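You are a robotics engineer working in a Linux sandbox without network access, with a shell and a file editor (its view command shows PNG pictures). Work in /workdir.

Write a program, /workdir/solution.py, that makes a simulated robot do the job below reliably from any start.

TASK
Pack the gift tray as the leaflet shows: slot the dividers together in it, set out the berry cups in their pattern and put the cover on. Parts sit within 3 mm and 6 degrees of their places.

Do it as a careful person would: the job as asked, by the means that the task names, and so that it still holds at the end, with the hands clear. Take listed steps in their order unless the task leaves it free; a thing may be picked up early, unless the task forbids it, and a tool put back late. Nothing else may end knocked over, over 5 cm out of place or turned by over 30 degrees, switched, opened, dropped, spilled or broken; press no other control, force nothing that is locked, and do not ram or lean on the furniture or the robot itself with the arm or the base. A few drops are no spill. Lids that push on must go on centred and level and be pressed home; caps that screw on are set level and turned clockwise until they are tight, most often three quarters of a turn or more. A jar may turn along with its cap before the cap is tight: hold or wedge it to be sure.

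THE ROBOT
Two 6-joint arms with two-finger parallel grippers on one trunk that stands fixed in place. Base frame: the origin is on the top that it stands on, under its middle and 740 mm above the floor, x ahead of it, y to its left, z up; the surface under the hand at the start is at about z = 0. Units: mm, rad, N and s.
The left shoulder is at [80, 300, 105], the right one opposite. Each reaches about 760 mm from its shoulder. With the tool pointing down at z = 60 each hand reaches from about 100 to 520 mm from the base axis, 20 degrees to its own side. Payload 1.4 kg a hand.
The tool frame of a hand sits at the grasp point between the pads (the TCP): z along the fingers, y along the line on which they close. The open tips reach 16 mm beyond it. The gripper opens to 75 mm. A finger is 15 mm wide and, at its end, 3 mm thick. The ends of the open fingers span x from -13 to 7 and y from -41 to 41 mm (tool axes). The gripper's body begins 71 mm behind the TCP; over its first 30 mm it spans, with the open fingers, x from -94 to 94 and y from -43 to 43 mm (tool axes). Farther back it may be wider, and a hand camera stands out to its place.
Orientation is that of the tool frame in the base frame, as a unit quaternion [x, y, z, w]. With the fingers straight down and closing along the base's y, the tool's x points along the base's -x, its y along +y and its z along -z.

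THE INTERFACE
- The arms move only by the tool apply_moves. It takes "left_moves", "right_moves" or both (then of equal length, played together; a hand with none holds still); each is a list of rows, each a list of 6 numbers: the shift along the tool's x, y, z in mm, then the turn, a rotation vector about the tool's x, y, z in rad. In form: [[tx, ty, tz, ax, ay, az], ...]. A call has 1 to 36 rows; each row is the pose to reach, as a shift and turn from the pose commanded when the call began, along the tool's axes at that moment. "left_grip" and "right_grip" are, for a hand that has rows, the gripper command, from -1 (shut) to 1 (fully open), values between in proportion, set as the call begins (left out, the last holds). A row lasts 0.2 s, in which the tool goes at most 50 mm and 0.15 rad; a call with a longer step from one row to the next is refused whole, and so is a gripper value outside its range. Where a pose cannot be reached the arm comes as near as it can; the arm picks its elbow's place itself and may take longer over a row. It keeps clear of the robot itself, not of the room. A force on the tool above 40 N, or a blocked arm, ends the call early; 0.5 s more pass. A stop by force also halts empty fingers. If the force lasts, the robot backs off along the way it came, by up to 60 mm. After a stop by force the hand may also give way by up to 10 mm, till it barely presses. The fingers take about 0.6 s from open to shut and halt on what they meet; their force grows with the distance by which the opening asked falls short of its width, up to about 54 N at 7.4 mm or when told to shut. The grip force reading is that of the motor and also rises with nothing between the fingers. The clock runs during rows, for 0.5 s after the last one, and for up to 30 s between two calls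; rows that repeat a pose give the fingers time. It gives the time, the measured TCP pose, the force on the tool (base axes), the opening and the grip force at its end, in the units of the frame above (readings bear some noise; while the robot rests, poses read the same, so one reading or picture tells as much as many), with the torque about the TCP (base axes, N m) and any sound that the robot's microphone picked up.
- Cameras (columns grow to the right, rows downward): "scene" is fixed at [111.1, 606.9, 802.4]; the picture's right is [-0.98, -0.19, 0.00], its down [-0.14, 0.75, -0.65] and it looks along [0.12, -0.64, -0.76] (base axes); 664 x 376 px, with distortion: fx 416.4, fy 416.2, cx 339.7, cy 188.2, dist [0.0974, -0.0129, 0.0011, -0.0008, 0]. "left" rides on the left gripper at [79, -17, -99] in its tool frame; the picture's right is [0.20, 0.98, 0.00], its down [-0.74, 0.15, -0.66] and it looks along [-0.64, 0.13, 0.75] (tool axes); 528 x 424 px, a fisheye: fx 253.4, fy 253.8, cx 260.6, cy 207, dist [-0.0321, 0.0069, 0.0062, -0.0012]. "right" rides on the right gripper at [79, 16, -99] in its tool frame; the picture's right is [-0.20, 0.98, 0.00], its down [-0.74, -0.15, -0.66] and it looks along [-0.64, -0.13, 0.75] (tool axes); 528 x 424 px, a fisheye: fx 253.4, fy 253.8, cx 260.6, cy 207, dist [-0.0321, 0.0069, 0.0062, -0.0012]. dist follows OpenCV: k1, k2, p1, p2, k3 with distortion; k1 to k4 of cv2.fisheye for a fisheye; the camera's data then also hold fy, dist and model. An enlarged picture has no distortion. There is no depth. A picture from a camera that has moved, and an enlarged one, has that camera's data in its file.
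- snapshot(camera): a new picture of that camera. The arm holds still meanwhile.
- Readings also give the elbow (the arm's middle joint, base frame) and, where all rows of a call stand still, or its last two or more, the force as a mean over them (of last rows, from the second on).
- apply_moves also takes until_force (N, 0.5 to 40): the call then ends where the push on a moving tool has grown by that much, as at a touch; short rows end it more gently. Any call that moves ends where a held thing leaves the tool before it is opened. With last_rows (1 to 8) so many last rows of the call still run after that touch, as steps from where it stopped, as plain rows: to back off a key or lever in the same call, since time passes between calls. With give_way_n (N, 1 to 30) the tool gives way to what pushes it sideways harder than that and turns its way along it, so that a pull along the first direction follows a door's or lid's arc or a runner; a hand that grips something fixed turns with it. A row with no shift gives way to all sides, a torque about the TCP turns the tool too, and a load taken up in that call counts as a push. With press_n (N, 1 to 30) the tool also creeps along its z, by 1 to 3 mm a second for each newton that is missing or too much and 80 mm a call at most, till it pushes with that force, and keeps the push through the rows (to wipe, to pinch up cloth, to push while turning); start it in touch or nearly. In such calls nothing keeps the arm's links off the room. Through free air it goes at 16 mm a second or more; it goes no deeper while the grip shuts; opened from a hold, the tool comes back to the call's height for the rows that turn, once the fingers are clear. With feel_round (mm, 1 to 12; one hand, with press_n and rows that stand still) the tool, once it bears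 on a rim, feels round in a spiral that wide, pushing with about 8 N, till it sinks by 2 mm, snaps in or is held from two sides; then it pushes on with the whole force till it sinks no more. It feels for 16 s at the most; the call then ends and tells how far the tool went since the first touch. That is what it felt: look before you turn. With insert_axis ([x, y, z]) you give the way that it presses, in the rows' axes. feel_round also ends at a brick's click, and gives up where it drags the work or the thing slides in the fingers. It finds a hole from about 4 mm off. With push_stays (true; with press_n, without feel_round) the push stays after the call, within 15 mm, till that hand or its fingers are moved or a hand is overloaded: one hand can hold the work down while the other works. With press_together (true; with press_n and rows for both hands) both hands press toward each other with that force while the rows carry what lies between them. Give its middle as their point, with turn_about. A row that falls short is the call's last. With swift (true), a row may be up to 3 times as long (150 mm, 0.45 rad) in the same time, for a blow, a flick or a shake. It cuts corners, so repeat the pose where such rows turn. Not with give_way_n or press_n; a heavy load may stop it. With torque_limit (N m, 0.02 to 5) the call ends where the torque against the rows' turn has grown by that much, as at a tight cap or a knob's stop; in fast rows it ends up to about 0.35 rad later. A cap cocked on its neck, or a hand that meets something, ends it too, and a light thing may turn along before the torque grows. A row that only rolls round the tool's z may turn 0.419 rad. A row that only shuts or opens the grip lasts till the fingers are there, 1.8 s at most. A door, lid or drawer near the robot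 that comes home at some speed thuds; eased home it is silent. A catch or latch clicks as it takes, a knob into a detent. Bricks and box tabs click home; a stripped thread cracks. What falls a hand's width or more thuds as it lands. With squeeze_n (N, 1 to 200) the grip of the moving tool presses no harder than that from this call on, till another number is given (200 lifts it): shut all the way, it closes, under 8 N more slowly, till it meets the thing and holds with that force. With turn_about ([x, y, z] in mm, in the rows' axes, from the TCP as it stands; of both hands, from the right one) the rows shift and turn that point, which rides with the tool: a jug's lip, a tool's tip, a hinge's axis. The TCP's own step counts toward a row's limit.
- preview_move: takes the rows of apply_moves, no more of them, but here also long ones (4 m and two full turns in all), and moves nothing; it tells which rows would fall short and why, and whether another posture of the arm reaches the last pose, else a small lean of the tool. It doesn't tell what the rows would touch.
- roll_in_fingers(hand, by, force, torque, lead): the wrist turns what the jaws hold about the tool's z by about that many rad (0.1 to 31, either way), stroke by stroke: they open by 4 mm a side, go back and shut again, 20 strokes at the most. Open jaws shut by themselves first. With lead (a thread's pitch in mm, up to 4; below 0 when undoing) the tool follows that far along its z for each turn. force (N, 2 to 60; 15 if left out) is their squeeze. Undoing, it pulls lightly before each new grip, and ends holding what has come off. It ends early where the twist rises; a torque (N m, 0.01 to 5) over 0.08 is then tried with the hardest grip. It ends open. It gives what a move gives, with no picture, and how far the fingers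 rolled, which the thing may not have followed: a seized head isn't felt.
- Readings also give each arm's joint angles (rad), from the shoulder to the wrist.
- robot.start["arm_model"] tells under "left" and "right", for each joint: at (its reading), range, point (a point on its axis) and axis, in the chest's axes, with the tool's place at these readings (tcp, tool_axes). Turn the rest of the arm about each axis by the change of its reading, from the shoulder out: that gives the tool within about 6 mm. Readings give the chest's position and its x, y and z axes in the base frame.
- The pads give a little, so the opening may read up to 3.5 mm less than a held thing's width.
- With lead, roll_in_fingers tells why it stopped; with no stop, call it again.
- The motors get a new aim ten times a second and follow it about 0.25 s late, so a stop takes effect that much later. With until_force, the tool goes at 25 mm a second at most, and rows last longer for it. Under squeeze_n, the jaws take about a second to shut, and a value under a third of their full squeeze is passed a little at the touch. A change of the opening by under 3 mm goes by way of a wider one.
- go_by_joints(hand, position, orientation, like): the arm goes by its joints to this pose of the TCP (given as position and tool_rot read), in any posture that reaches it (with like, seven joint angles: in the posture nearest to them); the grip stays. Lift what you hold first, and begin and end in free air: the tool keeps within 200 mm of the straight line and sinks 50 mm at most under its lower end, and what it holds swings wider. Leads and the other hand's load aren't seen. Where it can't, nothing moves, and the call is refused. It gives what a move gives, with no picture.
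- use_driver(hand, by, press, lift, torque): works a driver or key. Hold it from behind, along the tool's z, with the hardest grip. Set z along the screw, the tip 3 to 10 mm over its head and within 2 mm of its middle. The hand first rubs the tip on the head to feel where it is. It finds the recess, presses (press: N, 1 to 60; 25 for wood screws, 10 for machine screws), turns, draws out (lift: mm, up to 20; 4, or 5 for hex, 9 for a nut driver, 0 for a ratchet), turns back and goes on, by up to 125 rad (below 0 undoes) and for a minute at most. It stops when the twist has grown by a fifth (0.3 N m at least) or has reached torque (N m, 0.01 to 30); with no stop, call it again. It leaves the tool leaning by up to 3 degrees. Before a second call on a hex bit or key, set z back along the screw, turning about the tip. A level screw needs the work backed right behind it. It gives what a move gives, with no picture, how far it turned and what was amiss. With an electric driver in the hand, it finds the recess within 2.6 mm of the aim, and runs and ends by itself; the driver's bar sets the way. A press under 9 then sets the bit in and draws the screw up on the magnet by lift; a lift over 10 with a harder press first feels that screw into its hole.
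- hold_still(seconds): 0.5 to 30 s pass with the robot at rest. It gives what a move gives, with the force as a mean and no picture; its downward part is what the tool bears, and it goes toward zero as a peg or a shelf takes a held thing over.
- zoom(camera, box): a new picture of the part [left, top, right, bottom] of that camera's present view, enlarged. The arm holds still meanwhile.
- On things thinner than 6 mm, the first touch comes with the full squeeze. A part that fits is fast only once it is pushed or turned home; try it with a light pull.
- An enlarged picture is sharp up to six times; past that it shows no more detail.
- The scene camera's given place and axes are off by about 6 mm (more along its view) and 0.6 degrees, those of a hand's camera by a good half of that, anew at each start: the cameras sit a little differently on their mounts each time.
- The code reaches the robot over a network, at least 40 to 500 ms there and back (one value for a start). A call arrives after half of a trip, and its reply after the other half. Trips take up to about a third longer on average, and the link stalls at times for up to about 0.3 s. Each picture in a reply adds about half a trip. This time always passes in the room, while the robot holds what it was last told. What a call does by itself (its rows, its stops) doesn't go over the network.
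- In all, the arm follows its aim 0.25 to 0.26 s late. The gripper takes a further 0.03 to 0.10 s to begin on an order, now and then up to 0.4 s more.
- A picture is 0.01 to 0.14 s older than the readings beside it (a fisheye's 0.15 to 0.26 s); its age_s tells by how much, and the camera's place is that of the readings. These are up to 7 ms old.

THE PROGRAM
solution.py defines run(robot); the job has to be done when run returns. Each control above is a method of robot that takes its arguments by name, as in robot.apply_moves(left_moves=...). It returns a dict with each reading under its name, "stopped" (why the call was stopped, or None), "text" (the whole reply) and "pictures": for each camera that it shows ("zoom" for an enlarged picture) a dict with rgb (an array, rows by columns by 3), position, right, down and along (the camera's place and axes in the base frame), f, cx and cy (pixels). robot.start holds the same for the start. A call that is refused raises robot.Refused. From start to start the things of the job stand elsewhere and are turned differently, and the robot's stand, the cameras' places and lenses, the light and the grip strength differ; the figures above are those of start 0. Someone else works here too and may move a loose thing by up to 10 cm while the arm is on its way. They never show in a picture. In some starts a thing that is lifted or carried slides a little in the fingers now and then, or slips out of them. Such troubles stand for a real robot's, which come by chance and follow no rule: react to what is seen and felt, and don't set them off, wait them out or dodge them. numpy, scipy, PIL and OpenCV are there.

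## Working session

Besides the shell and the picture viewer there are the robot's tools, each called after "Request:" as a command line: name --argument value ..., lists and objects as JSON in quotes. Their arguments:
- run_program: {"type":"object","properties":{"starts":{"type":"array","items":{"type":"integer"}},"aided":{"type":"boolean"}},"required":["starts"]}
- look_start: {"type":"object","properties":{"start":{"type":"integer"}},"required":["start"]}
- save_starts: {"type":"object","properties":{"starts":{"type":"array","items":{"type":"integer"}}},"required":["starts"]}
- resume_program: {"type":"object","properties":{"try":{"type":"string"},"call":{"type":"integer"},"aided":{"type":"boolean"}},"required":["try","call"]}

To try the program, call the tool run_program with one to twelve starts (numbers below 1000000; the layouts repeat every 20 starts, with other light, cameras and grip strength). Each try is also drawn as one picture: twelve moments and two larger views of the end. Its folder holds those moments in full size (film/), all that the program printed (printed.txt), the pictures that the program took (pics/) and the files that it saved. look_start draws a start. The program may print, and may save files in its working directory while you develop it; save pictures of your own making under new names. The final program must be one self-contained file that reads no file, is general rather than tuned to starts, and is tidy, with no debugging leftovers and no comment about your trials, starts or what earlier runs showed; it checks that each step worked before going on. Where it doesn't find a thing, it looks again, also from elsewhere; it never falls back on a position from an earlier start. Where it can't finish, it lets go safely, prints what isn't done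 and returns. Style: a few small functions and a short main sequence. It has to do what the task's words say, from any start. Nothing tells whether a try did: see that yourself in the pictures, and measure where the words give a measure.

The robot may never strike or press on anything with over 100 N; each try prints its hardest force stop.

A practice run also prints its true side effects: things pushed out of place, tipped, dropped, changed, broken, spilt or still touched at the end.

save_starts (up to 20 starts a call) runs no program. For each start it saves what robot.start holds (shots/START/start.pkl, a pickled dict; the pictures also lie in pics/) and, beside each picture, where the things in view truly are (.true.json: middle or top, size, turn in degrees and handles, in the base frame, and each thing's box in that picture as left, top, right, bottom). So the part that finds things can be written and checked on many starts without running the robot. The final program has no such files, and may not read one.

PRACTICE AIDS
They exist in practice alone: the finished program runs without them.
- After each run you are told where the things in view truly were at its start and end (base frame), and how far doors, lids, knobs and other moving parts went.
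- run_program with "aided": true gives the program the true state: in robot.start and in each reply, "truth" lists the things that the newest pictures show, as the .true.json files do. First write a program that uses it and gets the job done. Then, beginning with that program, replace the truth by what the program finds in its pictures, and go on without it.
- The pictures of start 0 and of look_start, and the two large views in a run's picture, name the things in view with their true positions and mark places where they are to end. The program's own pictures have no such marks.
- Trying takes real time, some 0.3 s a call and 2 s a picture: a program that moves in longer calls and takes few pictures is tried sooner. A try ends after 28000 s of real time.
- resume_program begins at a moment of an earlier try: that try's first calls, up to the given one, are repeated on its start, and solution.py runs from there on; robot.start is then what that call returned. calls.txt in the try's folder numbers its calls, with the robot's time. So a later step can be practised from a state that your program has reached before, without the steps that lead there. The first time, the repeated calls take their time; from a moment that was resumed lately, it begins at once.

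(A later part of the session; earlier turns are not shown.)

```bash
cd /workdir; cat src/d_parts.py
```

```text
# ---------------------------------------------------------------- finding the parts

COMPASS = np.stack([np.cos(np.arange(48) * np.pi / 24), np.sin(np.arange(48) * np.pi / 24)], -1)
BERRY_Z, STEM_Z, COVER_TOP = 35.0, 48.5, 65.0


def ground(x, y):
    """The height of what a thing stands on there."""
    on_board = (x > BOARD[0][0]) & (x < BOARD[1][0]) & (abs(y) < BOARD[1][1])
    return np.where(np.maximum(abs(x), abs(y)) < 87, FLOOR_Z, on_board * BOARD_Z)


class Stem:
    """The red spot among a berry's leaves."""

    def point(self, seen):
        """The middle of what shows of it: from the side, that lies lower."""
        return 0, 0, STEM_Z - 5.6 - 6.3 * seen[:3, 2] @ unit(moved(seen, [(0, 0, STEM_Z)])[0])

    def find(self, picture, seen):
        """Its pixel, near where it is expected, or None."""
        point = moved(seen, [self.point(seen)])[0]
        around = plane(np.arange(-24, 24.1, 0.5), np.arange(-24, 24.1, 0.5), 0)[..., :2]
        pixels = (picture.pixels(point) + around * picture.focal[0] / norm(point)).astype(np.float32)
        logs, labels = np.log(cv2.remap(picture.rgb, pixels, None, cv2.INTER_CUBIC).clip(0) + 4), picture.labels_at(pixels)
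        red, leaves = logs[..., 0] - logs[..., 1], (labels == LEAF).astype(np.float32)
        spot = cv2.GaussianBlur(red, (0, 0), 2.4) - cv2.GaussianBlur(red, (0, 0), 8)
        score = spot * (labels > 0) * (norm(around, axis=-1) < 14) * np.minimum(cv2.GaussianBlur(leaves, (0, 0), 12) / 0.08, 1)
        peak = np.unravel_index(score.argmax(), score.shape)
        weights = np.maximum(spot - spot[peak] / 2, 0) * (norm(around - around[peak], axis=-1) < 5)
        return np.tensordot(weights, pixels, 2) / weights.sum() if score[peak] > 0.15 else None

    def matches(self, picture, seen, reach):
        pixel = self.find(picture, seen)
        return NO_MATCHES if pixel is None else (np.tile(self.point(seen), (60, 1)), np.tile(np.eye(2), (30, 1)), np.tile(pixel, 30), 60)


class CupShape(Outlined):
    """A paper cup and its berry: two convex bodies, given by the heights and radii of rings."""
    by_light = 0.5
    RINGS = [[(0, 15.8), (4, 16.7), (9, 17.8), (13, 18.7), (18, 19.8), (22, 20.7)],
             [(22, 16.1), (28, 17.5), (35, 18.1), (41, 17.5), (44.5, 15), (47, 9.5)]]
    POINTS = np.array([[(*r * way, h) for h, r in body for way in COMPASS] for body in RINGS])

    def __init__(self, colour):
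        self.colour = colour

    def extents(self, picture, seen):
        """For each body, point and direction in the picture: how far out the point lies."""
        return picture.pixels(moved(seen, self.POINTS)) @ COMPASS.T

    def outline(self, picture, seen):
        extents = self.extents(picture, seen)
        body, way = np.nonzero(extents.max(1) > extents.max(1)[::-1] - 1)
        points = self.POINTS[body, extents.argmax(1)[body, way]]
        keep = picture.labels_at(picture.pixels(moved(seen, points))) > 0
        return points[keep], COMPASS[way[keep]], np.full(keep.sum(), self.colour), np.full(keep.sum(), TEAL | WOOD)

    def match(self, picture, place):
        """How well the colours bear out a cup in this pose, and the picture's weight."""
        seen = inv(picture.camera) @ place
        middle, calyx = moved(seen, [(0, 0, 22), (0, 0, STEM_Z)])
        scale = picture.focal[0] / norm(middle)
        pixels = picture.pixels(middle) + plane(range(-38, 39, 2), range(-38, 39, 2), 0).reshape(-1, 3)[:, :2] * scale
        labels = picture.labels_at(pixels)
        inside = ((pixels @ COMPASS.T)[:, None] <= self.extents(picture, seen).max(1)).all(2).any(1)
        leafy = norm(pixels - picture.pixels(calyx), axis=1) < 13 * scale
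        ours, leaves = (labels & self.colour > 0) | (labels & (LEAF | RED) > 0) & leafy, labels == LEAF
        overlap = (ours & inside).sum() / (((ours | inside) & (labels > 0) & ~(leafy & ~ours)).sum() + 1)
        facing = np.clip(-seen[:3, 2] @ unit(calyx), 0, 0.5)
        return (overlap + ((leaves & leafy).sum() - (leaves & inside & ~leafy).sum() - 25 * facing * (labels[leafy] > 0).mean()).clip(-15, 15) / 100,
                (labels[inside] > 0).mean() ** 4 * scale ** 2)


def on_side(tilt):
    return pose((0, 0, 20)) @ about("y", tilt) @ pose((0, 0, -22))


def cup_poses(x, y):
    """How a cup with its middle over this spot may rest: upright, or on its side in any direction."""
    level = pose((x, y, ground(x, y)))
    return [level] + [level @ about("z", yaw) @ on_side(tilt) for tilt in (100, 78) for yaw in range(0, 360, 30)]


def measure_cup(pictures, cup, guesses):
    """The best of these poses after fitting each to the nearest clear picture: its match by colour and by stem, and the pose."""
    shape = cup.shapes[0]
    views = sorted(pictures, key=lambda picture: -shape.match(picture, guesses[0])[1])[:3]
    results = []
    for guess in guesses:
        cov = spread((8, 8, 0.1), 0.03 if lean(guess) < 5 else (0.5, 0.5, 15))
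        place, shares = fit_pose(views[:1], cup.shapes, guess, pose(moved(guess, [(0, 0, 22)])[0]), cov, (12, 6, 3, 2))
        scores, weights = np.array([shape.match(picture, place) for picture in views]).T
        results.append((scores @ weights / (weights.sum() + 0.1), shares[1], place))
    return max(results, key=lambda result: result[0] + 0.1 * result[1])


def cup_spots(pictures, colour):
    """Spots of a cup's size and colour, best first."""
    grid = plane(range(-240, 340, 4), range(-560, 600, 4), 22)
    grid[..., 2] += ground(grid[..., 0], grid[..., 1])
    votes, weight = np.zeros(grid.shape[:2]), 0.15
    for picture in pictures:
        seen = moved(inv(picture.camera), grid)
        pixels, scale = picture.pixels(seen), picture.focal[0] / norm(seen, axis=-1)
        sums = cv2.integral((picture.labels & colour > 0) * np.uint8(1) | (picture.labels == LEAF))
        shares = []
        for half in (13, 42):
            (u0, v0), (u1, v1) = (np.moveaxis(np.clip(pixels + s * (half * scale[..., None] + 1), 0, picture.labels.shape[::-1]), -1, 0).astype(int) for s in (-1, 1))
            shares.append((sums[v1, u1] - sums[v0, u1] - sums[v1, u0] + sums[v0, u0]) / np.maximum((u1 - u0) * (v1 - v0), 1))
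        trust = (picture.labels_at(pixels) > 0) * scale ** 3
        votes, weight = votes + trust * (shares[0] - shares[1]), weight + trust
    votes = cv2.blur(votes / weight, (3, 3))
    peaks = (votes == cv2.dilate(votes, np.ones((15, 15)))) & (votes > 0.2)
    return grid[peaks][np.argsort(-votes[peaks])]


RIBBONS = Boxes([((-92, -8, COVER_TOP - 0.3), (92, 8, COVER_TOP), RIBBON), ((-8, -92, COVER_TOP - 0.3), (8, 92, COVER_TOP), RIBBON)],
                ANY & ~RIBBON & ~PINK)


def flat_spot(pictures, colour, height, pattern):
    """A thing's pose on the board, roughly: where its colour, at this height, forms a square pattern."""
    grid = plane(range(-250, 420, 3), range(-600, 600, 3), height)
    labels = np.array([p.labels_on(grid) for p in pictures])
    trust = (labels > 0) * np.array([(200 / norm(grid - p.camera[:3, 3], axis=-1)) ** 3 for p in pictures])
    score, place = best_match(grid, [((labels == colour) * trust).sum(0) / (trust.sum(0) + 0.02)],
                              lambda x, y: [pattern(*np.sort([abs(x), abs(y)], 0))], 48, range(-44, 45, 4))
    return place if score > 150 else None


def strip_line(pictures, colour, near):
    """The pose of a divider's middle line, roughly: along the points over the mat that show its colour from several sides."""
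    grid, votes = np.array([plane(*(np.arange(-180, 181, 3) + near[:2, None]), z) for z in range(13, 80, 3)]), 0
    for picture in pictures:
        eye, pixels = picture.camera[:3, 3], picture.pixels(moved(inv(picture.camera), grid))
        behind = eye + (grid - eye) * (eye[2] - BOARD_Z) / (eye[2] - grid[..., 2:])
        labels = np.bitwise_or.reduce([picture.labels_at(pixels + step) for step in 2 * COMPASS[::12]])
        labels *= ((behind > np.add(MAT[0], 6)) & (behind < np.subtract(MAT[1], 6)))[..., :2].all(-1)
        votes = votes + np.where(labels & colour, 1, -1.0 * (labels > 0))
    filled = (votes >= 2) & (grid[..., 2] > ground(grid[..., 0], grid[..., 1]))
    score, place = best_match(grid[0], [(votes * filled).max(0)], lambda x, y: [1.0 * (abs(x) < 84) * (abs(y) < 5)], 30, range(0, 180, 3))
    if score > 60:
        points = moved(inv(place), grid[filled])
        points = points[(abs(points[:, :2]) < (84, 20)).all(1)]
        (yaw, rise), middle = np.polyfit(points[:, 0], points[:, 1:], 1)
        return place @ pose((0, *middle), (0, -np.arctan(rise), yaw))


def slot_contrast(pictures, place, heights):
    """How clearly slots show between these heights of a divider."""
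    points = np.array([plane(np.arange(-7, 7.1, 0.5) + x, [0], z)[:, 0] for x in (-PITCH / 2, PITCH / 2) for z in np.linspace(*heights, 5)])
    total = 0
    for picture in pictures:
        pixels = picture.pixels(moved(inv(picture.camera) @ place, points)).astype(np.float32)
        across = cv2.remap(picture.rgb, pixels, None, cv2.INTER_LINEAR).reshape(2, 5, -1, 3).mean(1)
        dips = norm(across[:, 7:-7] - (across[:, :-14] + across[:, 14:]) / 2, axis=-1)
        total += dips.max(1) @ (picture.labels_at(pixels) > 0).reshape(2, -1).all(1)
    return total


class Grip:
    """A way to hold a part: tool poses in its frame and what speaks against each. The openings are those to approach with,
    the least and the most when held, and to let go with; slip is how it may come to sit differently in the fingers.
    The ground may stop the tips short by give, and the part may be rocked lengthwise by sway as it goes in or out."""

    def __init__(self, poses, costs, openings, squeeze, slip, give=0, sway=0):
        self.poses, self.costs, self.squeeze, self.slip, self.give, self.sway = poses, costs(poses), squeeze, slip, give, sway
        self.wide, self.least, self.most, self.loose = openings


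class Part:
    """A part and where it is believed to be; its frame is at the middle of its underside.

    BULK: blocks that fill it. TURNS: the turns that leave it the same. GRIP: how it is usually held.
    STAGES: heights above its place where it is lined up, and how closely. TOLERANCE: how far off it may end.
    DRIFT: how it may lie differently. SLIDES: how it may slide far in the fingers. SURE: a match that leaves no doubt.
    HEADINGS: the ways it may stand. LYING: how it may lie on its side.
    """
    SURE, SLIDES, HEADINGS = 0.4, [pose((0, 0, 10)), *turns("y", (-15, 15, -35, 35))], turns("z", [0])

    def __init__(self, name, shapes, place):
        self.name, self.shapes, self.place = name, shapes, place
        self.in_hand, self.lost, self.packed, self.failed_grips = None, place is None, False, []

    def blocks(self):
        return [] if self.place is None else [(self.place @ frame, half, rounding) for frame, half, rounding in self.BULK]

    def balls(self, place):
        """Balls (x, y, z, radius) that fill it in this pose."""
        return np.array([(*point, rounding) for frame, half, rounding in self.BULK for point in moved(
            place @ frame, list(itertools.product(*(np.linspace(-h, h, int(h / 15) + 1 + (h > 0)) for h in half))))])

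    def fitted(self, picture):
        """Its pose as a picture has it, and how well that matches."""
        place, shares = fit_pose([picture], self.shapes, self.place, self.place, self.DRIFT, (10, 6, 3, 2))
        return place, shares[0]

    def measure(self, picture, least=None):
        """Corrects its place by a picture. Tells whether the match is sure, or at least as good as asked."""
        place, match = self.fitted(picture)
        if match > self.SURE:
            self.place = place
        return match > (least or self.SURE)

    def measure_in_hand(self, picture, tool, slip):
        """Corrects how it sits in the fingers."""
        pads = tool @ pose((0, 0, 8))
        for k, slide in enumerate([np.eye(4), *self.SLIDES]):
            guess = pads @ slide @ inv(pads) @ tool @ self.in_hand
            place, shares = fit_pose([picture], self.shapes, guess, pads, slip, (20, 10, 6, 3, 2))
            if max(shares) > (0.72 if k else 0.35):
                self.in_hand = inv(tool) @ place
            if max(shares) > (0.72 if k else 0.6):
                break
        self.place = tool @ self.in_hand

    def leeway(self):
        """Turns that closing fingers may give it."""
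        return [np.eye(4)]

    def miss(self, goal):
        """How far it is from a pose; 1 is as far as is tolerated."""
        return norm(vector6(inv(goal @ self.TURNS) @ self.place) / self.TOLERANCE, axis=1).min()


class Tray(Part):
    BULK, DRIFT = [block(*box) for box in TRAY], spread((0.6, 0.6, 0.01), (0.003, 0.003, 0.25))

    def __init__(self):
        super().__init__("tray", [Boxes([(*box, PURPLE) for box in TRAY], TEAL | WOOD)], np.eye(4))

    def spot(self, pictures):
        return flat_spot(pictures, PURPLE, 25, lambda across, along: np.select([along < 75, along < 97, along < 120], [0, 1, -1.0]))

    def covers(self, poses):
        """Which of these poses lie in or over the tray."""
        return abs((inv(self.place) @ poses)[..., :2, 3]).max(-1) < 80

    def holds(self, part):
        return part.place is not None and part.in_hand is None and self.covers(part.place)


class Strip(Part):
    BULK, TURNS, HEADINGS = [block((-83, 0, 1), (83, 0, 27), 1)], turns("z", (0, 180)), turns("z", (0, 45, 90, 135))
    LYING = pose((0, 14, 7)) @ about("x", 90) @ TURNS
    GRIP = Grip(pairs([pose((x, 0, z)) for x in (-50, -35, -20, -8, 4, 20, 35, 50) for z in (21, 24)],
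                      DOWN @ turns("y", (-22, -11, 0, 15)) @ pose((0, 0, -10))),
                lambda poses: abs(poses[:, 0, 3] + 8) / 8 + poses[:, 2, 3] / 3,
                (14, 0.3, 3, 9), 25, spread((3, 0.3, 2), (0.3, 3, 0.4)), sway=2)
    BY_EDGES = Grip(pairs(pose([(x, -5, 14) for x in (-64, -46, -12, 12, 46, 64)]) @ about("x", 90),
                          pairs(turns("z", (0, 180)), turns("y", (-15, 0, 15))) @ pose((0, 0, -16))),
                    lambda poses: 30 * abs(poses[:, 0, 2]) + abs(abs(poses[:, 0, 3]) - 52) / 3,
                    (40, 22, 31, 40), 10, spread((3, 0.3, 2), (5, 3, 0.4)), give=7)
    HOVER, STAGES, LEVER, TOLERANCE = 35, [(32, 1.2)], 85, (10, 2.4, 4.5, 0.12, 0.035, 0.03)
    DRIFT = spread((1.5, 1.5, 1.0), (0.6, 0.7, 1.5))

    def __init__(self, name, colour, holder):
        super().__init__(name, [Boxes([((-84.5, -1, 0), (84.5, 1, 28), colour | PINK)], TEAL | PURPLE, 0.3)], pose((*holder, BOARD_Z)) @ about("z", 90))
        self.colour = colour

    def leeway(self):
        """If it leans, the fingers may come more upright than it is."""
        angle = min(np.degrees(np.arcsin(abs(self.place[2, 1:3]).min())), 25)
        return pose((0, 0, 17)) @ turns("x", (0, -angle, angle) if angle > 8 else [0]) @ pose((0, 0, -17))

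    def find(self, whole, known):
        """Finds it near where it was, beside the known blocks, however it stands or lies. If it lies, its slots tell which edge is its top."""
        pictures = [picture.without(known) for picture in whole]
        line, middle = strip_line(pictures, self.colour, self.place[:3, 3]), pose((0, 0, 14))
        guesses = [self.place @ middle, *([] if line is None else line @ turns("x", range(-60, 91, 30)))]
        self.place, shares = fit_pose(pictures, self.shapes, self.place, self.place, self.DRIFT, (10, 6, 3, 2))
        if sorted(shares)[-2] < 0.58:
            self.place, shares = max((fit_pose(pictures, self.shapes, guess @ inv(middle), guess, spread((12, 6, 6), (15, 4, 3)), (20, 12, 6, 3, 2))
                                      for guess in guesses), key=lambda result: sum(result[1]))
        self.lost = sorted(shares)[-2] < self.SURE
        slots_up = slot_contrast(whole, self.place, (17, 25)) > slot_contrast(whole, self.place, (3, 11))
        if lean(self.place) > 135 or lean(self.place) > 45 and slots_up != (self.colour == GOLD):
            self.place = self.place @ middle @ about("x", 180) @ inv(middle)


class Cup(Part):
    BULK, TURNS = [block((0, 0, 20), (0, 0, 31), 20)], turns("z", range(0, 360, 15))
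    LYING = on_side(100) @ turns("z", (0, 180))
    GRIP = Grip(pairs(pose((0, 0, BERRY_Z)) @ DOWN @ turns("y", range(-130, 131, 10)), pose([(0, 0, -7), (0, 0, -11)])),
                lambda poses: np.tile([0, 3.0], len(poses) // 2) + 15 * np.maximum(poses[:, 2, 2], 0),
                (58, 30, 43, 46), 10, spread((0.7, 0.3, 1.5), (0.5, 0.7, 0.3)))
    NARROW = Grip(pairs(pairs(pose([(0, 0, 10), (0, 0, BERRY_Z)]), turns("z", (0, 7.5))), DOWN @ turns("y", range(-130, 131, 10)) @ pose((0, 0, -11))),
                  lambda poses: 10 + 15 * np.maximum(poses[:, 2, 2], 0), (47, 30, 43, 47), 10, GRIP.slip)
    HOVER, STAGES, LEVER, TOLERANCE = 52, [(52, 5), (5, 1.3)], 30, (2, 2, 4, 0.08, 0.08, 10)
    SURE, SLIDES = 0.6, []

    def __init__(self, name, colour):
        super().__init__(name, [CupShape(colour), Stem()], None)

    def fitted(self, picture):
        """A slanting look tells little of how far away the cup stands."""
        by_colour, by_stem, place = measure_cup([picture], self, [self.place])
        sight = unit(moved(place, [(0, 0, BERRY_Z)])[0] - picture.camera[:3, 3]) * (1, 1, 0)
        place[:3, 3] -= sight * (sight @ (place - self.place)[:3, 3]) * norm(sight) ** 6
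        return place, max(by_colour + 0.15 * (norm((place - self.place)[:3, 3]) < 5), by_stem)


class Cover(Part):
    BULK, TURNS = [block((-92, -92, 0), (92, 92, COVER_TOP)), block((0, 0, 70), (0, 0, 70), 20)], turns("z", range(0, 360, 90))
    GRIP = Grip(pairs(turns("z", range(0, 360, 30)), pose((0, 0, COVER_TOP + 10)) @ DOWN @ turns("y", (-30, -15, 0)) @ pose((0, 0, -10))),
                lambda poses: 0, (60, 22, 44, 56), 30, spread((3, 1, 3), (2, 4, 3)))
    HOVER, STAGES, LEVER, TOLERANCE = 57, [(57, 4), (34, 1.5), (6, 1.5)], 90, (2.2, 2.2, 4, 0.04, 0.04, 0.05)
    DRIFT = spread((6, 6, 1), (2, 2, 4))

    def __init__(self):
        super().__init__("cover", [RIBBONS], None)

    def fitted(self, picture):
        """It may also lie aslant on other things."""
        place, match = super().fitted(picture)
        if match < 0.7:
            aslant, shares = fit_pose([picture], self.shapes, self.place, self.place, spread(20, 10), (40, 20, 10, 6, 3, 2))
            if shares[0] > match + 0.1:
                return aslant, shares[0]
        return place, match

    def spot(self, pictures):
        place = flat_spot(pictures, RIBBON, BOARD_Z + COVER_TOP, lambda across, along: (along < 92) * np.select([across < 9, across < 30], [1, -0.3]))
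        return None if place is None else raised(place, BOARD_Z)
```

```bash
cd /workdir; cat src/e_bench.py
```

```text
# ---------------------------------------------------------------- keeping clear

def hand_balls(width, camera):
    """Balls (x, y, z, radius) that fill the gripper and the way along which its tips close, in the tool's frame."""
    finger = [(4, 14.5, 1.5), (-3, 14.5, 1.5), (4, 0, 2.3), (-7, 0, 2.3), (-17, 0, 2.3), (4, -14, 3.3), (-10, -14, 3.3),
              (-23, -14, 3.3), (2, -33, 7), (-16, -33, 7), (-34, -33, 7), (0, -52, 10), (-28, -52, 10), (-54, -54, 10), (-87, -68, 10)]
    return np.array([(x, s * (width / 2 + r), z, r) for x, z, r in finger for s in (-1, 1)]
                    + [(x, s * max(width / 2 - inward, 0), z, r) for x, z, r in finger[:2] for inward in (3.5, 8.5) for s in (-1, 1)]
                    + [(x, y, -86, 16) for x in (-5, -40, -75) for y in np.linspace(-1, 1, 4) * max(30, 11 + width / 2)]
                    + [(-44, 0, -130, 32), (-44, 0, -180, 32), (45, 0, -110, 15), (*camera + (4, 0, -7), 23)])


def depth_to(blocks, points):
    """How far each point is from the nearest of these blocks."""
    least = np.full(points.shape[:-1], np.inf)
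    for frame, half, rounding in blocks:
        beyond = abs((points - frame[:3, 3]) @ frame[:3, :3]) - half
        least = np.minimum(least, norm(np.maximum(beyond, 0), axis=-1) + np.minimum(beyond.max(-1), 0) - rounding)
    return least


LEAFLET = pose((228, 10, 0)) @ about("y", 27)
FURNITURE = [block((-2000, -2000, -100), (2000, 2000, 0)), block(*BOARD), *(block(*box) for box in HOLDER_BLOCKS), block((0, -225, 0), (4, 225, 300), 0, LEAFLET),
             block((-900, -900, 0), (900, -640, 900)), block((430, -900, 0), (900, 900, 900))]
MAST = rod(np.array([5, 0, 85]), np.array([-290, 0, 950]), 25)
BODY = [MAST, block((-15, -15, 0), (15, 15, 45), 35), *(block((25, y - 100, 0), (95, y + 100, 5)) for y in (-300, 300)),
        *(block((60, y, low), (60, y, 105), radius) for y in (-300, 300) for low, radius in ((0, 40), (105, 58)))]
GUARDED = [MAST, block((-30, -30, 0), (30, 30, 90), 8), *(block((29, y - 105, 0), (94, y + 105, 62)) for y in (-300, 300))]
HOUSING = block((-30, -36, -25), (47, 36, 50), 4)
LAYER = block((-400, -700, 0), (400, 700, 100))


class Bench:
    """The arms and the parts, and moves that keep clear of them."""

    def __init__(self, robot, stand, parts):
        self.arms = [Arm(robot, side, stand) for side in SIDES]
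        self.arms[0].partner, self.arms[1].partner = self.arms[::-1]
        self.tray, self.parts = Tray(), parts

    def robot_blocks(self):
        """The robot's mast and its arms' feet."""
        left, right = (arm.shoulder() * (1, 1, 0) for arm in self.arms)
        stand = pose((left + right) / 2, (0, 0, np.arctan2((right - left)[0], (left - right)[1]))) @ pose((-60, 0, 0))
        return [(stand @ frame, half, rounding) for frame, half, rounding in BODY]

    def others(self, without):
        return [b for part in self.parts if part is not without and not part.lost for b in part.blocks()]

    def obstacles(self, without, give=0):
        """What the arms have to keep clear of, with the ground lowered by give."""
        blocks = [*FURNITURE, *self.robot_blocks(), *self.tray.blocks(), *self.others(without)]
        return [(raised(frame, -give * (frame[2, 3] + half[2] <= FLOOR_Z + 1)), half, rounding) for frame, half, rounding in blocks]

    def arm_blocks(self, arm, posture):
        """An arm in this posture; its hand in detail if it holds out a divider."""
        tool, _, pivots = arm.truly(posture)
        hand = [block(ball[:3], ball[:3], ball[3] + 10, tool) for ball in hand_balls(arm.width, arm.lens[:3, 3])] if arm.offers else []
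        return [rod(*pivots[1:3], 50), rod(*pivots[2:4], 50), *(hand or [block((-80, -45, -200), (90, 45, 0), 25, tool)])]

    def waiting(self, arm):
        """The posture in which an arm waits while the other works."""
        aside = np.array([(yaw, *FOLDED) for yaw in (-0.9, -0.6, -0.3, 0)])
        return arm.joints if arm.offers else aside[np.minimum(self.clearance(arm, aside, FURNITURE), 70).argmax()]

    def clearance(self, arm, postures, blocks, width=None):
        """For each posture, the least distance between these blocks and the forearm, the hand and its load."""
        tool, _, pivots = arm.truly(postures)
        balls = hand_balls(width or arm.width, arm.lens[:3, 3])
        if arm.load and not width:
            balls = np.vstack([balls, arm.load.balls(arm.load.in_hand)])
        points = np.concatenate([moved(tool, balls[:, :3]), pivots[:, 2:5], pivots[:, 2:4].mean(1, keepdims=True)], 1)
        return (depth_to(blocks, points) - np.r_[balls[:, 3], 60, 55, 55, 45]).min(1)

    def room(self, arm, postures, blocks, width=None):
        """The same, and also to the arm's own shoulder and to where the robot, going by its readings, stops the hand short of its body."""
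        balls = hand_balls(width or arm.width, arm.lens[:3, 3])
        tool, axes, pivots = arm.truly(postures)
        along = unit(pivots[:, 2] - pivots[:, 1])
        housed = (moved(tool, balls[:, :3]) - pivots[:, 1:2]) @ np.stack([np.cross(axes[:, 1], along), axes[:, 1], along], -1)
        tool, _, pivots = arm.chain(postures)
        points, upper_arm = moved(tool, balls[:, :3]), np.linspace(pivots[:, 1:2], pivots[:, 2:3], 6)
        guard = np.min([depth_to(GUARDED, points), *(norm(points - centre, axis=-1) - radius for centre, radius in zip(upper_arm, (48, 39, 39)))], 0)
        own = np.minimum(depth_to([HOUSING], housed) - balls[:, 3], guard - 13 - 0.6 * balls[:, 3])
        return np.minimum(self.clearance(arm, postures, blocks, width), own.min(1))

    def travel(self, arm, goal):
        """Goes to a posture, straight or up and over, whichever keeps clearer and above the loose things."""
        ends = np.array([arm.joints, goal])
        tools, ways = arm.truly(ends)[0], [ends]
        blocks = self.obstacles(arm.load) + self.arm_blocks(arm.partner, arm.partner.joints)
        for height in (100, 125, 150, 180, 220):
            lifted = tools.copy()
            lifted[:, 2, 3] = np.maximum(tools[:, 2, 3], height)
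            ways.append(np.insert(ends, 1, arm.solve(lifted, ends)[0], 0))

        def cost(way):
            rows = np.array(arm.paced(way, 12, 0.1))
            return (np.maximum(22 - self.room(arm, rows, blocks), 0) ** 3
                    + 20 * np.clip(5 - self.clearance(arm, rows, [LAYER]), 0, 40) + 60).sum()
        arm.droop = np.zeros(6)
        return arm.follow(np.repeat(min(ways, key=cost)[1:], 2, 0)[:-1])

    def use(self, arm):
        """Swings the other arm out of the way, unless it holds something out to this one."""
        other = arm.partner
        if abs(self.waiting(other) - other.joints).max() > 0.1:
            self.travel(other, self.waiting(other))

    def view(self, arm, target, heading):
        """Takes a picture of a place, from the side at this heading if that is clear and near at hand."""
        goals = pose((*target[:2], 30)) @ pairs(turns("z", range(0, 360, 15)), DOWN @ turns("y", range(-45, 31, 15))) @ pose((-10, 0, -135))
        postures, short = arm.solve(goals)
        aside = (goals @ arm.lens)[:, :2, 3] - target[:2] - 110 * np.array([np.cos(heading), np.sin(heading)])
        cost = (short + np.maximum(25 - self.room(arm, postures, self.obstacles(arm.load) + [LAYER]), 0) * 5
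                + 8 * abs(postures - arm.joints).max(1) + 60 * goals[:, 2, 2] + 0.25 * norm(aside, axis=1))
        self.use(arm)
        self.travel(arm, postures[cost.argmin()])
        return self.look(arm)

    def look(self, arm):
        """Takes a picture, and notes whether the tray is where it was."""
        picture, place = arm.look(self.tray, all(part.packed or isinstance(part, Cover) for part in self.parts))
        self.move_tray(place)
        if picture.shares[1] > 0.25 or self.tray.covers(arm.tool):
            self.tray.lost = picture.shares[1] <= 0.25
        return picture

    def move_tray(self, place):
        """Corrects the tray's place. What lies in it goes along."""
        for part in filter(self.tray.holds, self.parts):
            part.place = place @ inv(self.tray.place) @ part.place
        self.tray.place = place

    def in_view(self, picture, part):
        """Whether a good deal of the part would show in the picture."""
        points = part.balls(part.place)[:, :3]
        sight = np.linspace(points, picture.camera[:3, 3], 20)
        return ((picture.labels_on(points) > 0) & (depth_to(self.others(part), sight).min(0) > 0)).mean() > 0.5

    def nearest_arm(self, place):
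        return min(self.arms, key=lambda arm: norm(arm.shoulder()[:2] - place[:2]))
```

```bash
cd /workdir; cat src/f_steps.py
```

```text
# ---------------------------------------------------------------- looking for the parts

def look_over(bench, arm_spots, heading):
    """Pictures of these places, each by the given arm."""
    return [bench.view(arm, spot, heading + 2.1 * k) for k, (arm, spot) in enumerate(arm_spots)]


def survey(bench, heading):
    """Pictures of the whole table. Each arm begins with the tray, which corrects it."""
    spots = np.array([(x, y) for y in (360, 180, 0, -180, -360) for x in (-110, 160)])
    return look_over(bench, [(arm, spot) for arm in bench.arms
                             for spot in [(0, 0)] + [s for s in spots if bench.nearest_arm(s) is arm]], heading)


def find_cups(bench, pictures, cups):
    """Gives lost cups of one colour the best places in the pictures that nothing else explains."""
    taken = FURNITURE[2:] + bench.robot_blocks() + bench.others(None)
    spots = [spot for spot in cup_spots(pictures, cups[0].shapes[0].colour) if depth_to(taken, spot) > 10]
    found = sorted((measure_cup(pictures, cups[0], cup_poses(*spot[:2])) for spot in spots[:len(cups) + 3]), key=lambda result: -result[0])
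    for cup, (by_colour, by_stem, place) in zip(cups, found):
        if by_colour + 0.15 * by_stem > 0.58:
            cup.place, cup.lost = place, False


def find_flat(pictures, part):
    """Finds the tray or the cover."""
    place = part.spot(pictures)
    if place is not None:
        part.place = place
        nearest = sorted(pictures, key=lambda p: norm(p.pixels(moved(inv(p.camera), part.balls(place)[:, :3]).mean(0)) - p.centre * (1, 0.6)))
        part.lost = not any(part.measure(picture) for picture in nearest[:3])


def find_lost(bench, pictures):
    if bench.tray.lost:
        found = Tray()
        found.DRIFT = spread((4, 4, 0.01), (0.003, 0.003, 3))
        find_flat(pictures, found)
        bench.move_tray(found.place)
    for part in bench.parts:
        if part.lost and isinstance(part, Cover):
            find_flat(pictures, part)
        elif part.lost and isinstance(part, Strip):
            nearest = sorted(pictures, key=lambda picture: norm((picture.camera - part.place)[:3, 3]))
            part.find(nearest[:4], FURNITURE[2:-3] + bench.others(part))
    for colour in (PINK, WHITE, DARK):
        cups = [part for part in bench.parts if part.lost and isinstance(part, Cup) and part.shapes[0].colour == colour]
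        if cups:
            find_cups(bench, pictures, cups)


def search(bench):
    """Looks for whatever is lost near where it was, and then all over the table."""
    for attempt in range(5):
        lost = [part for part in [bench.tray, *bench.parts] if part.lost]
        if not lost:
            return
        if attempt < 2 and lost[0].place is not None:
            spot = lost[0].place[:3, 3]
            find_lost(bench, look_over(bench, [(bench.nearest_arm(spot), spot)] * 3, attempt))
        elif attempt < 4:
            find_lost(bench, survey(bench, attempt))
    raise Failed(f"the {lost[0].name} was not found")


def check_around(bench, arm, part, wary):
    """Measures a part, and if wary its neighbours, in a new picture. Fails if one of them has been moved."""
    picture, before = bench.look(arm), part.place
    part.lost = not part.measure(picture) and not arm.partner.load
    for other in bench.parts if wary else []:
        near = depth_to(other.blocks(), before[:3, 3]) < 170 and not bench.tray.holds(other)
        if other is not part and near and not isinstance(other, Strip) and bench.in_view(picture, other):
            other.lost = not other.measure(picture, 0.18)
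    if any(other.lost for other in bench.parts) or norm(gap(part.place, before) * np.repeat([1, 40], 3)) > 12:
        raise Failed("something has been moved")


# ---------------------------------------------------------------- planning

class Goals:
    """Poses, in the tray's frame, where a part may be set down, and what speaks against each."""

    def __init__(self, poses, costs=0.0, most=1000):
        costs = costs + np.zeros(len(poses))
        best = np.argsort(costs, kind="stable")[:min(most, np.isfinite(costs).sum())]
        self.poses, self.costs = poses[best], costs[best]


def reach_costs(bench, arm, part, tools, width, blocks):
    """What speaks against each tool pose, coming from above; infinite where it is out of reach or would touch."""
    costs, down = np.full(len(tools), np.inf), np.flatnonzero(tools[:, 2, 2] < -0.55)
    if len(down):
        low, short = arm.solve(tools[down])
        down, low = down[short < 0.5], low[short < 0.5]
    if len(down):
        high, short = arm.solve(arm.backed(tools[down], part.HOVER), low)
        postures = np.array([low, high])
        room = bench.room(arm, postures.reshape(-1, 6), blocks, width).reshape(2, -1).min(0)
        spare = np.minimum(postures - arm.limits[0], arm.limits[1] - postures).min((0, 2))
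        costs[down] = np.where((room > 0.5) & (short < 0.5), 30 / np.clip(room, 0.5, 20) + 25 * (1 + tools[down, 2, 2]) + 0.3 / (spare + 0.05), np.inf)
    return costs + sum(25 * (norm(gap(tools, tool) * np.repeat([1, 40], 3), axis=-1) < 14) for tool in part.failed_grips)


def from_above(bench, tools):
    """Which tool poses point down enough to set a part down. In the tray the hand stays nearly upright, so that its camera sees the work."""
    return tools[..., 2, 2] < np.where(bench.tray.covers(tools) & (tools[..., 2, 3] < 110), -0.92, -0.55)


def goal_costs(bench, arm, part, goals, grip, grasp):
    """What speaks against each goal, for a part that is held so."""
    tools = bench.tray.place @ goals.poses @ grasp
    return reach_costs(bench, arm, part, tools, grip.loose, bench.obstacles(part)) + goals.costs + 100 * ~from_above(bench, tools)


def move_costs(bench, arm, part, starts, goals, grip):
    """For each start pose and grasp: what speaks against gripping the part so and bringing it to the best of the goals."""
    picks, puts = starts[:, None] @ grip.poses, bench.tray.place @ goals.poses[:, None] @ grip.poses
    costs, usable = np.full(picks.shape[:2], np.inf), from_above(bench, puts).any(0)
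    blocks = bench.obstacles(part, grip.give) + bench.arm_blocks(arm.partner, bench.waiting(arm.partner))
    costs[:, usable] = reach_costs(bench, arm, part, picks[:, usable].reshape(-1, 4, 4), grip.wide, blocks).reshape(len(starts), -1)
    for k in np.flatnonzero(np.isfinite(costs.min(0))):
        costs[:, k] += goal_costs(bench, arm, part, goals, grip, grip.poses[k]).min()
    slant = np.maximum(0.5 - picks[..., 2, :3] @ unit(arm.lens[:3, 3]), 0)
    return costs + grip.costs + 20 * slant


class Move:
    """The best way to bring a part to one of some goals: the arm, the part's turn, the grasp and how the part then sits.
    With onward goals, the other hand takes it over and brings it there."""

    def __init__(self, bench, part, goals, grip=None, arms=None, onward=None):
        self.part, self.goals, self.grip, self.onward = part, goals, grip or part.GRIP, onward
        arms, leeway = arms or bench.arms, part.leeway()
        costs = np.array([[move_costs(bench, arm, part, part.place @ part.TURNS @ roll, goals, self.grip) + 4 * bool(k)
                           for k, roll in enumerate(leeway)] for arm in arms])
        arm, roll, turn, grasp = np.unravel_index(costs.argmin(), costs.shape)
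        self.cost, self.arm, self.turn = costs.min(), arms[arm], part.TURNS[turn]
        self.grasp, self.in_hand = leeway[roll] @ self.grip.poses[grasp], inv(self.grip.poses[grasp])


def onward_costs(bench, part, poses, goals, arms=None):
    """What speaks against a further move from each of these poses, given in groups that look alike, to the goals."""
    costs = [move_costs(bench, arm, part, bench.tray.place @ poses.reshape(-1, 4, 4), goals, part.GRIP) for arm in arms or bench.arms]
    return 15 + np.reshape(costs, (len(costs), len(poses), -1)).min((0, 2))


def room_at(bench, part, poses):
    """How far the part would be from all other things, in each of these poses."""
    balls = part.balls(np.eye(4))
    return (depth_to(bench.obstacles(part)[2:], moved(poses, balls[:, :3])) - balls[:, 3]).min(1)


def resting_places(bench, part, near, shun=(0, 0, 1000)):
    """Free and level spots where a part can wait, near one place and well away from another. Dividers show only on the mat."""
    spots, balls = plane(range(-165, 300, 45), range(-540, 541, 45), 0).reshape(-1, 3), part.balls(np.eye(4))
    spots[:, 2] = ground(spots[:, 0], spots[:, 1])
    poses = pairs(pose(spots[spots[:, 2] >= BOARD_Z * isinstance(part, Strip)]), part.HEADINGS)
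    spots, points, room = poses[:, :3, 3], moved(poses, balls[:, :3]), room_at(bench, part, poses)
    level = np.all([ground(points[..., 0] + x, points[..., 1] + y) == spots[:, 2:] for x, y in COMPASS[6::12] * (balls[0, 3] * 2 + 5)], (0, 2))
    reach = np.min([abs(norm(spots - arm.shoulder(), axis=1) - 300) for arm in bench.arms], 0)
    costs = 300 / np.clip(room, 1, 60) + (reach + norm(spots - near, axis=1)) / 50
    free = level & (room > 12) & (norm(points - shun, axis=-1).min(1) > 125)
    return Goals(inv(bench.tray.place) @ poses, np.where(free, costs, np.inf), 10 + 4 * len(part.HEADINGS))


def varied(goals, changes, costs=0.0):
    """Each goal with each of these changes."""
    return Goals(pairs(goals.poses, changes), (goals.costs[:, None] + costs + np.zeros(len(changes))).ravel())


def some_turns(part):
    return part.TURNS[::len(part.TURNS) // 12 or 1]


def choices(bench, part, goal):
    """Moves that get a part toward its goal, simplest first."""
    yield Move(bench, part, goal)
    upright, here = lean(part.place) < 45, part.place[:3, 3]
    middle = np.mean([arm.shoulder() for arm in bench.arms], 0) + (200, 0, 0)
    spots = resting_places(bench, part, middle if isinstance(part, Strip) else (here + bench.tray.place[:3, 3]) / 2)
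    onward = np.minimum(onward_costs(bench, part, spots.poses[:, None] @ some_turns(part), goal), np.inf if upright else 60)
    spots = varied(Goals(spots.poses, spots.costs + onward), some_turns(part))
    if upright:
        yield Move(bench, part, spots)
        if isinstance(part, Cup):
            yield Move(bench, part, spots, part.NARROW)
    else:
        yield from passing(bench, part, middle, spots) if isinstance(part, Strip) else righting(bench, part, spots)
    for other in bench.parts:
        if other is not part and not other.packed and not isinstance(other, Strip) and depth_to(other.blocks(), here) < 100:
            yield Move(bench, other, aside(bench, other, here))


def passing(bench, strip, middle, spots):
    """Moves for a divider that lies flat: one hand lifts it by its edges and holds it out aslant, and the other stands it up."""
    between = pose(middle * (1, 1, 0) + list(itertools.product((-30, 30), (-70, 0, 70), (70, 100))))
    for arm, yaw in zip(bench.arms, (0, 180)):
        poses = pairs(between, turns("z", range(yaw - 40, yaw + 41, 20)) @ about("x", 45))
        poses = inv(bench.tray.place) @ poses[room_at(bench, strip, poses) > 15]
        goals = Goals(poses, onward_costs(bench, strip, poses[:, None] @ strip.TURNS, spots, [arm.partner]), 20)
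        yield Move(bench, strip, goals, strip.BY_EDGES, [arm], spots)


def righting(bench, cup, spots):
    """Moves for a cup on its side: stand it up, if need be leaning a little, as it rights itself; or lay it where that is easier."""
    tilts = np.array([0, -10, 10, -20, 20])
    upright = varied(spots, [raised(about("y", tilt), 16 * abs(np.sin(np.radians(tilt)))) for tilt in tilts], tilts ** 2 / 40)
    yield Move(bench, cup, upright)
    lying = spots.poses[:, None] @ cup.LYING
    lying = varied(Goals(lying[:, 0], onward_costs(bench, cup, lying, upright)), turns("z", (0, 180)))
    yield Move(bench, cup, lying)
    yield Move(bench, cup, lying, cup.NARROW)


def aside(bench, part, shun=(0, 0, 1000)):
    """Goals that only get a part out of the way, as it stands or lies."""
    spots = varied(resting_places(bench, part, part.place[:3, 3], shun), some_turns(part), 150)
    return spots if lean(part.place) < 40 else varied(spots, part.LYING)


def best_shove(bench, arm, cup):
    """The first and last pose in which the shut hand best pushes a cup away from its shoulder."""
    x, y, _ = moved(cup.place, [(0, 0, 12)])[0]
    ways, blocks = np.c_[COMPASS[::2], np.zeros(24)], bench.obstacles(cup)
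    ways = ways[np.min([room_at(bench, cup, pose(far * ways) @ cup.place) for far in (25, 50)], 0) > 2]
    hands = pairs(pairs(turns("z", range(0, 360, 30)), turns("y", (15, 25, 35))), DOWN @ turns("z", range(0, 360, 45)) @ pose((0, 0, -16)))
    tools = pose(np.multiply.outer((-36, -5, 25), ways) + (x, y, ground(x, y) + 15))[:, :, None] @ hands
    costs = np.repeat(-norm(50 * ways + (x, y, 0) - arm.shoulder(), axis=1), len(hands))
    for poses, avoid in zip(tools.reshape(3, -1, 4, 4), (blocks + cup.blocks(), blocks, blocks)):
        costs += reach_costs(bench, arm, cup, poses, 1, avoid)
    if np.isinf(costs).all():
        raise Failed(f"no hand can reach the {cup.name}")
    return tools.reshape(3, -1, 4, 4)[::2, costs.argmin()]


def next_move(bench, part, goal):
    """The move to make next; stray cups in the tray come first."""
    for other in bench.parts:
        if isinstance(other, Cup) and other is not part and not other.packed and bench.tray.holds(other):
            return Move(bench, other, aside(bench, other))
    moves = []
    for move in choices(bench, part, goal):
        moves.append(move)
        if min(move.cost for move in moves) < 45 * len(moves):
            break
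    return min(moves, key=lambda move: move.cost)


# ---------------------------------------------------------------- picking and placing

def check_grip(arm):
    """Fails if the opening shows that the part is not in the hand."""
    part = arm.load
    part.place = arm.tool @ part.in_hand
    if not arm.hold.least < arm.width < arm.hold.most:
        part.lost, part.in_hand, arm.load = True, None, None
        arm.grip(arm.hold.loose)
        raise Failed(f"the {part.name} is not in the hand")


def watch(bench, arm):
    """Checks that the part is still in the hand, and by a picture how it sits there."""
    check_grip(arm)
    arm.load.measure_in_hand(bench.look(arm), arm.tool, arm.hold.slip)


def sway(bench, arm):
    """The shift by which the held part is rocked, which is done only in the tray."""
    return arm.hold.sway * arm.load.place[:3, 0] * bench.tray.covers(arm.load.place)


def lift(bench, arm, height):
    """Lifts the held part. If the tray hangs on it, both are set down again."""
    start, rocking, inside = arm.tool, sway(bench, arm), arm.load.place[2, 3] < RIM_Z - 5
    arm.glide(pose(height * arm.way_out(start)) @ start, 4 if rocking.any() else 10, rocking)
    watch(bench, arm)
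    if rocking.any() and inside and bench.tray.lost:
        arm.glide(raised(start, -10), 4, rocking)
        arm.load.lost = True
        let_go(arm)
        raise Failed("the tray comes along")


def approach(bench, arm, part, grasp, give=0, wary=False):
    """Brings the hand down to a pose in a part's frame while looking at it."""
    above = arm.backed(part.place @ grasp, max(125 - (part.place @ grasp)[2, 3], 45))
    bench.travel(arm, arm.solve(above[None])[0][0])
    for height, within in ((32, 4), (17, 1.5)):
        check_around(bench, arm, part, wary)
        if bench.room(arm, arm.solve((part.place @ grasp)[None])[0], bench.obstacles(part, give)) < -1.5:
            raise Failed(f"something is in the way of the {part.name}")
        arm.settle(arm.backed(part.place @ grasp, height + give), within)
    if not arm.settle(arm.backed(part.place @ grasp, give), 1.2, part.LEVER):
        part.failed_grips.append(part.place @ grasp)
        arm.glide(arm.backed(arm.tool, 50))
        raise Failed(f"the hand does not get to the {part.name}")
    if give:
        arm.glide(arm.backed(arm.tool, -give))


def shove(bench, cup):
    """Pushes a cup that can't be gripped where it is."""
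    arm = bench.nearest_arm(cup.place[:3, 3])
    start, end = best_shove(bench, arm, cup)
    bench.use(arm)
    arm.grip(1)
    approach(bench, arm, cup, inv(cup.place) @ start)
    arm.glide(end @ inv(start) @ arm.tool, 3)
    arm.glide(arm.backed(arm.tool, cup.HOVER))
    cup.lost, cup.failed_grips = True, []


def pick(bench, move, wary):
    """Grips a part and lifts it. If the other hand holds it, that one lets go."""
    arm, part = move.arm, move.part
    if np.isinf(move.cost):
        part.lost = not arm.partner.load
        raise Failed(f"no hand can reach the {part.name}")
    part.place = part.place @ move.turn
    bench.use(arm)
    arm.grip(move.grip.wide)
    approach(bench, arm, part, move.grasp, move.grip.give, wary)
    arm.grip(0, move.grip.squeeze)
    if not move.grip.least < arm.width < move.grip.most:
        part.failed_grips.append(arm.tool)
        part.lost = not arm.partner.load
        arm.grip(move.grip.wide)
        arm.glide(arm.backed(arm.tool, 50))
        raise Failed(f"the fingers have missed the {part.name}")
    if arm.partner.load:
        let_go(arm.partner)
    arm.load, arm.hold, part.in_hand, part.failed_grips = part, move.grip, move.in_hand, []
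    part.in_hand[[0, 2], 3] = (inv(arm.tool) @ part.place)[[0, 2], 3]
    bench.use(arm)
    lift(bench, arm, part.HOVER)


def carry(bench, arm, goals):
    """Carries the held part to above the handiest goal, and returns that."""
    part = arm.load
    costs = goal_costs(bench, arm, part, goals, arm.hold, inv(part.in_hand))
    if np.isinf(costs).all():
        raise Failed(f"the {part.name} can't be set down as it is held")
    goal = goals.poses[costs.argmin()]
    bench.use(arm)
    bench.travel(arm, arm.solve(raised(bench.tray.place @ goal @ inv(part.in_hand), part.HOVER)[None])[0][0])
    check_grip(arm)
    return goal


def hand_over(bench, move):
    """Has the other hand take over. Returns the move that this hand has to finish."""
    move.arm.settle(bench.tray.place @ carry(bench, move.arm, move.goals) @ inv(move.part.in_hand), 3)
    watch(bench, move.arm)
    onward = Move(bench, move.part, move.onward, arms=[move.arm.partner])
    pick(bench, onward, False)
    return onward


def align(bench, arm, goal, within):
    """Brings the held part to a pose in the tray's frame, by eye. Tells whether it is near."""
    part = arm.load
    for _ in range(4):
        arm.settle(bench.tray.place @ goal @ inv(part.in_hand), 0.75 * within, part.LEVER)
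        watch(bench, arm)
        miss = arm.off_by(bench.tray.place @ goal @ inv(part.in_hand), part.LEVER)
        if miss < within or bench.tray.lost:
            break
    return miss < 3 * within and not bench.tray.lost


def thread(bench, arm, goal):
    """Lowers a divider's ends past the rim. Tells whether they are in. If an end catches, it starts anew, a little away from that end."""
    part = arm.load
    for _ in range(4):
        arm.glide(bench.tray.place @ raised(goal, 26) @ inv(part.in_hand), 2.5)
        arm.glide(bench.tray.place @ raised(goal, 19) @ inv(part.in_hand), 2, sway(bench, arm))
        watch(bench, arm)
        if part.place[2, 3] < goal[2, 3] + 22.5 and abs(part.place[2, 0]) < 0.025:
            return True
        goal = goal @ pose((-0.6 * np.sign(part.place[2, 0]), 0, 0))
        if not align(bench, arm, raised(goal, part.STAGES[-1][0]), part.STAGES[-1][1]):
            break
    return False


def lower(bench, arm, goal):
    """Lowers the held part to a pose in the tray's frame. Tells whether it has got there."""
    part = arm.load
    if not all(align(bench, arm, raised(goal, height), within) for height, within in part.STAGES):
        return False
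    if sway(bench, arm).any() and not thread(bench, arm, goal):
        return False
    seat = bench.tray.place @ goal @ inv(part.in_hand)
    for depth in (1, 5, 14):
        if not arm.glide(raised(seat, -depth), 2.5, sway(bench, arm)) or arm.tool[2, 3] < seat[2, 3] + 1 + depth / 2:
            break
    if depth > 1:
        arm.glide(arm.tool)
    check_grip(arm)
    return part.miss(bench.tray.place @ goal) < 2.5


def let_go(arm):
    part = arm.load
    arm.grip(arm.hold.loose)
    arm.load = part.in_hand = None
    arm.glide(arm.backed(arm.tool, part.HOVER))


def put(bench, arm, goals):
    """Sets the held part down at the handiest goal, lets go and looks where it has come to rest."""
    part = arm.load
    for _ in range(4):
        goal = carry(bench, arm, goals)
        if lower(bench, arm, goal):
            break
        lift(bench, arm, max(goal[2, 3] + part.HOVER - part.place[2, 3], 5))
        search(bench)
    else:
        raise Failed(f"the {part.name} does not go home")
    let_go(arm)
    part.place = bench.tray.place @ goal
    if 5 < lean(goal) < 45:
        part.place = cup_poses(*part.place[:2, 3])[0]
    part.lost = not part.measure(bench.look(arm))


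def free_hands(bench):
    """Sets down whatever a hand still holds, at a resting place or else right below."""
    for arm in bench.arms:
        try:
            if arm.load:
                put(bench, arm, aside(bench, arm.load))
        except Failed:
            if arm.load:
                arm.load.lost = True
                arm.glide(raised(arm.tool, FLOOR_Z - arm.load.balls(arm.load.place)[:, 2].min()), 5)
                let_go(arm)


def handiest(bench, name, goal, begun):
    """The part of this name that is at the goal already, or else the one begun with, or the loose one that is easiest to bring there."""
    parts = [part for part in bench.parts if part.name == name]
    there = [part for part in parts if norm((bench.tray.place @ goal - part.place)[:3, 3]) < 20]
    loose = (part for part in parts if not part.packed)
    return there[0] if there else begun or min(loose, key=lambda part: Move(bench, part, Goals(goal @ part.TURNS)).cost)


def fit_in(bench, name, goal):
    """Brings a part of this name to a place in the tray."""
    part, wary = None, True
    for attempt in range(14):
        search(bench)
        part = handiest(bench, name, goal, part)
        part.packed = part.miss(bench.tray.place @ goal) < 1
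        if part.packed:
            return
        move = next_move(bench, part, Goals(goal @ part.TURNS))
        try:
            if attempt % 3 == 2 and isinstance(part, Cup) and (part.failed_grips or np.isinf(move.cost)):
                shove(bench, part)
                continue
            pick(bench, move, wary)
            if move.onward:
                move = hand_over(bench, move)
            put(bench, move.arm, move.goals)
        except Failed:
            wary = False
            free_hands(bench)
            if isinstance(part, Cover) and part.lost and abs(part.place - bench.tray.place)[:2, 3].max() < 200:
                uncover(bench, part)
    raise Failed(f"the {name} is not in its place")


def uncover(bench, cover):
    """Sets aside a cover that may have fallen on the cups, and sees to them again."""
    search(bench)
    fit_in(bench, cover.name, aside(bench, cover).poses[0])
    cover.packed = False
    pack(bench, LEAFLET_STEPS["berry cups"])


def inspect(bench, jobs):
    """Looks at the tray from two sides. Tells whether each of these parts is at its place."""
    names, spot = [name for name, _ in jobs], bench.tray.place[:3, 3]
    pictures = look_over(bench, [(bench.nearest_arm(spot), spot)] * 2, 0.1)
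    for part in bench.parts:
        if part.packed and part.name in names:
            part.lost = not any([part.measure(picture) for picture in pictures])
            part.packed = not part.lost and min(part.miss(bench.tray.place @ goal) for name, goal in jobs if name == part.name) < 1.1
    return sum(part.packed for part in bench.parts if part.name in names) == len(jobs)


def pack(bench, jobs):
    """Does one step of the leaflet, till all of it is seen to be right."""
    for _ in range(4):
        for name, goal in jobs:
            fit_in(bench, name, goal)
        if inspect(bench, jobs):
            return
    raise Failed(f"a {jobs[-1][0]} does not stay in its place")


# ---------------------------------------------------------------- the job

def places(name, cells, yaw=0):
    """Goals in the tray's frame, from positions counted in cells."""
    return [(name, pose((x * PITCH, y * PITCH, FLOOR_Z)) @ about("z", yaw)) for x, y in cells]


LEAFLET_STEPS = {
    "gold dividers": places("gold divider", [(0.5, 0), (-0.5, 0)], 90),
    "white dividers": places("white divider", [(0, 0.5), (0, -0.5)]),
    "berry cups": (places("dark cup", [(0, 0)]) + places("white cup", [(0, 1), (1, 0), (-1, 0), (0, -1)])
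                   + places("pink cup", [(1, 1), (-1, 1), (1, -1), (-1, -1)])),
    "cover": places("cover", [(0, 0)])}


def find_board(robot):
    """The board's pose in the base frame. If the first pictures don't show it, the hands turn to look from elsewhere."""
    pictures, arms = list(robot.start["pictures"].values()), [Arm(robot, side, np.eye(4)) for side in SIDES]
    for turn in (0.3, 0.6, -0.3, None):
        board = find_tray([Picture(data) for data in pictures])
        if board is not None:
            return board
        if turn is not None:
            for arm, other, sign in zip(arms, arms[::-1], (1, -1)):
                arm.partner = other
                arm.follow([np.array([sign * turn, *FOLDED])])
            pictures = [robot.snapshot(camera=camera)["pictures"][camera] for camera in ("scene", *SIDES)]
    raise Failed("the tray was not found")


def set_up(robot):
    """Finds the board, corrects the arms and finds the parts."""
    strips = [Strip("gold divider", GOLD, at) for at in HOLDERS[:2]] + [Strip("white divider", WHITE, at) for at in HOLDERS[2:]]
    cups = [Cup("dark cup", DARK)] + [Cup(name, colour) for name, colour in [("white cup", WHITE), ("pink cup", PINK)] * 4]
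    bench = Bench(robot, inv(find_board(robot)), [*strips, Cover(), *cups])
    find_lost(bench, survey(bench, 0.0))
    return bench


def run(robot):
    bench, to_do = None, dict(LEAFLET_STEPS)
    try:
        bench = set_up(robot)
        for step, jobs in LEAFLET_STEPS.items():
            pack(bench, jobs)
            del to_do[step]
    except (Failed, robot.Refused) as trouble:
        print(f"Not done: {', '.join(to_do)} ({trouble}).")
    if bench:
        free_hands(bench)
        for arm in bench.arms:
            bench.use(arm)
```

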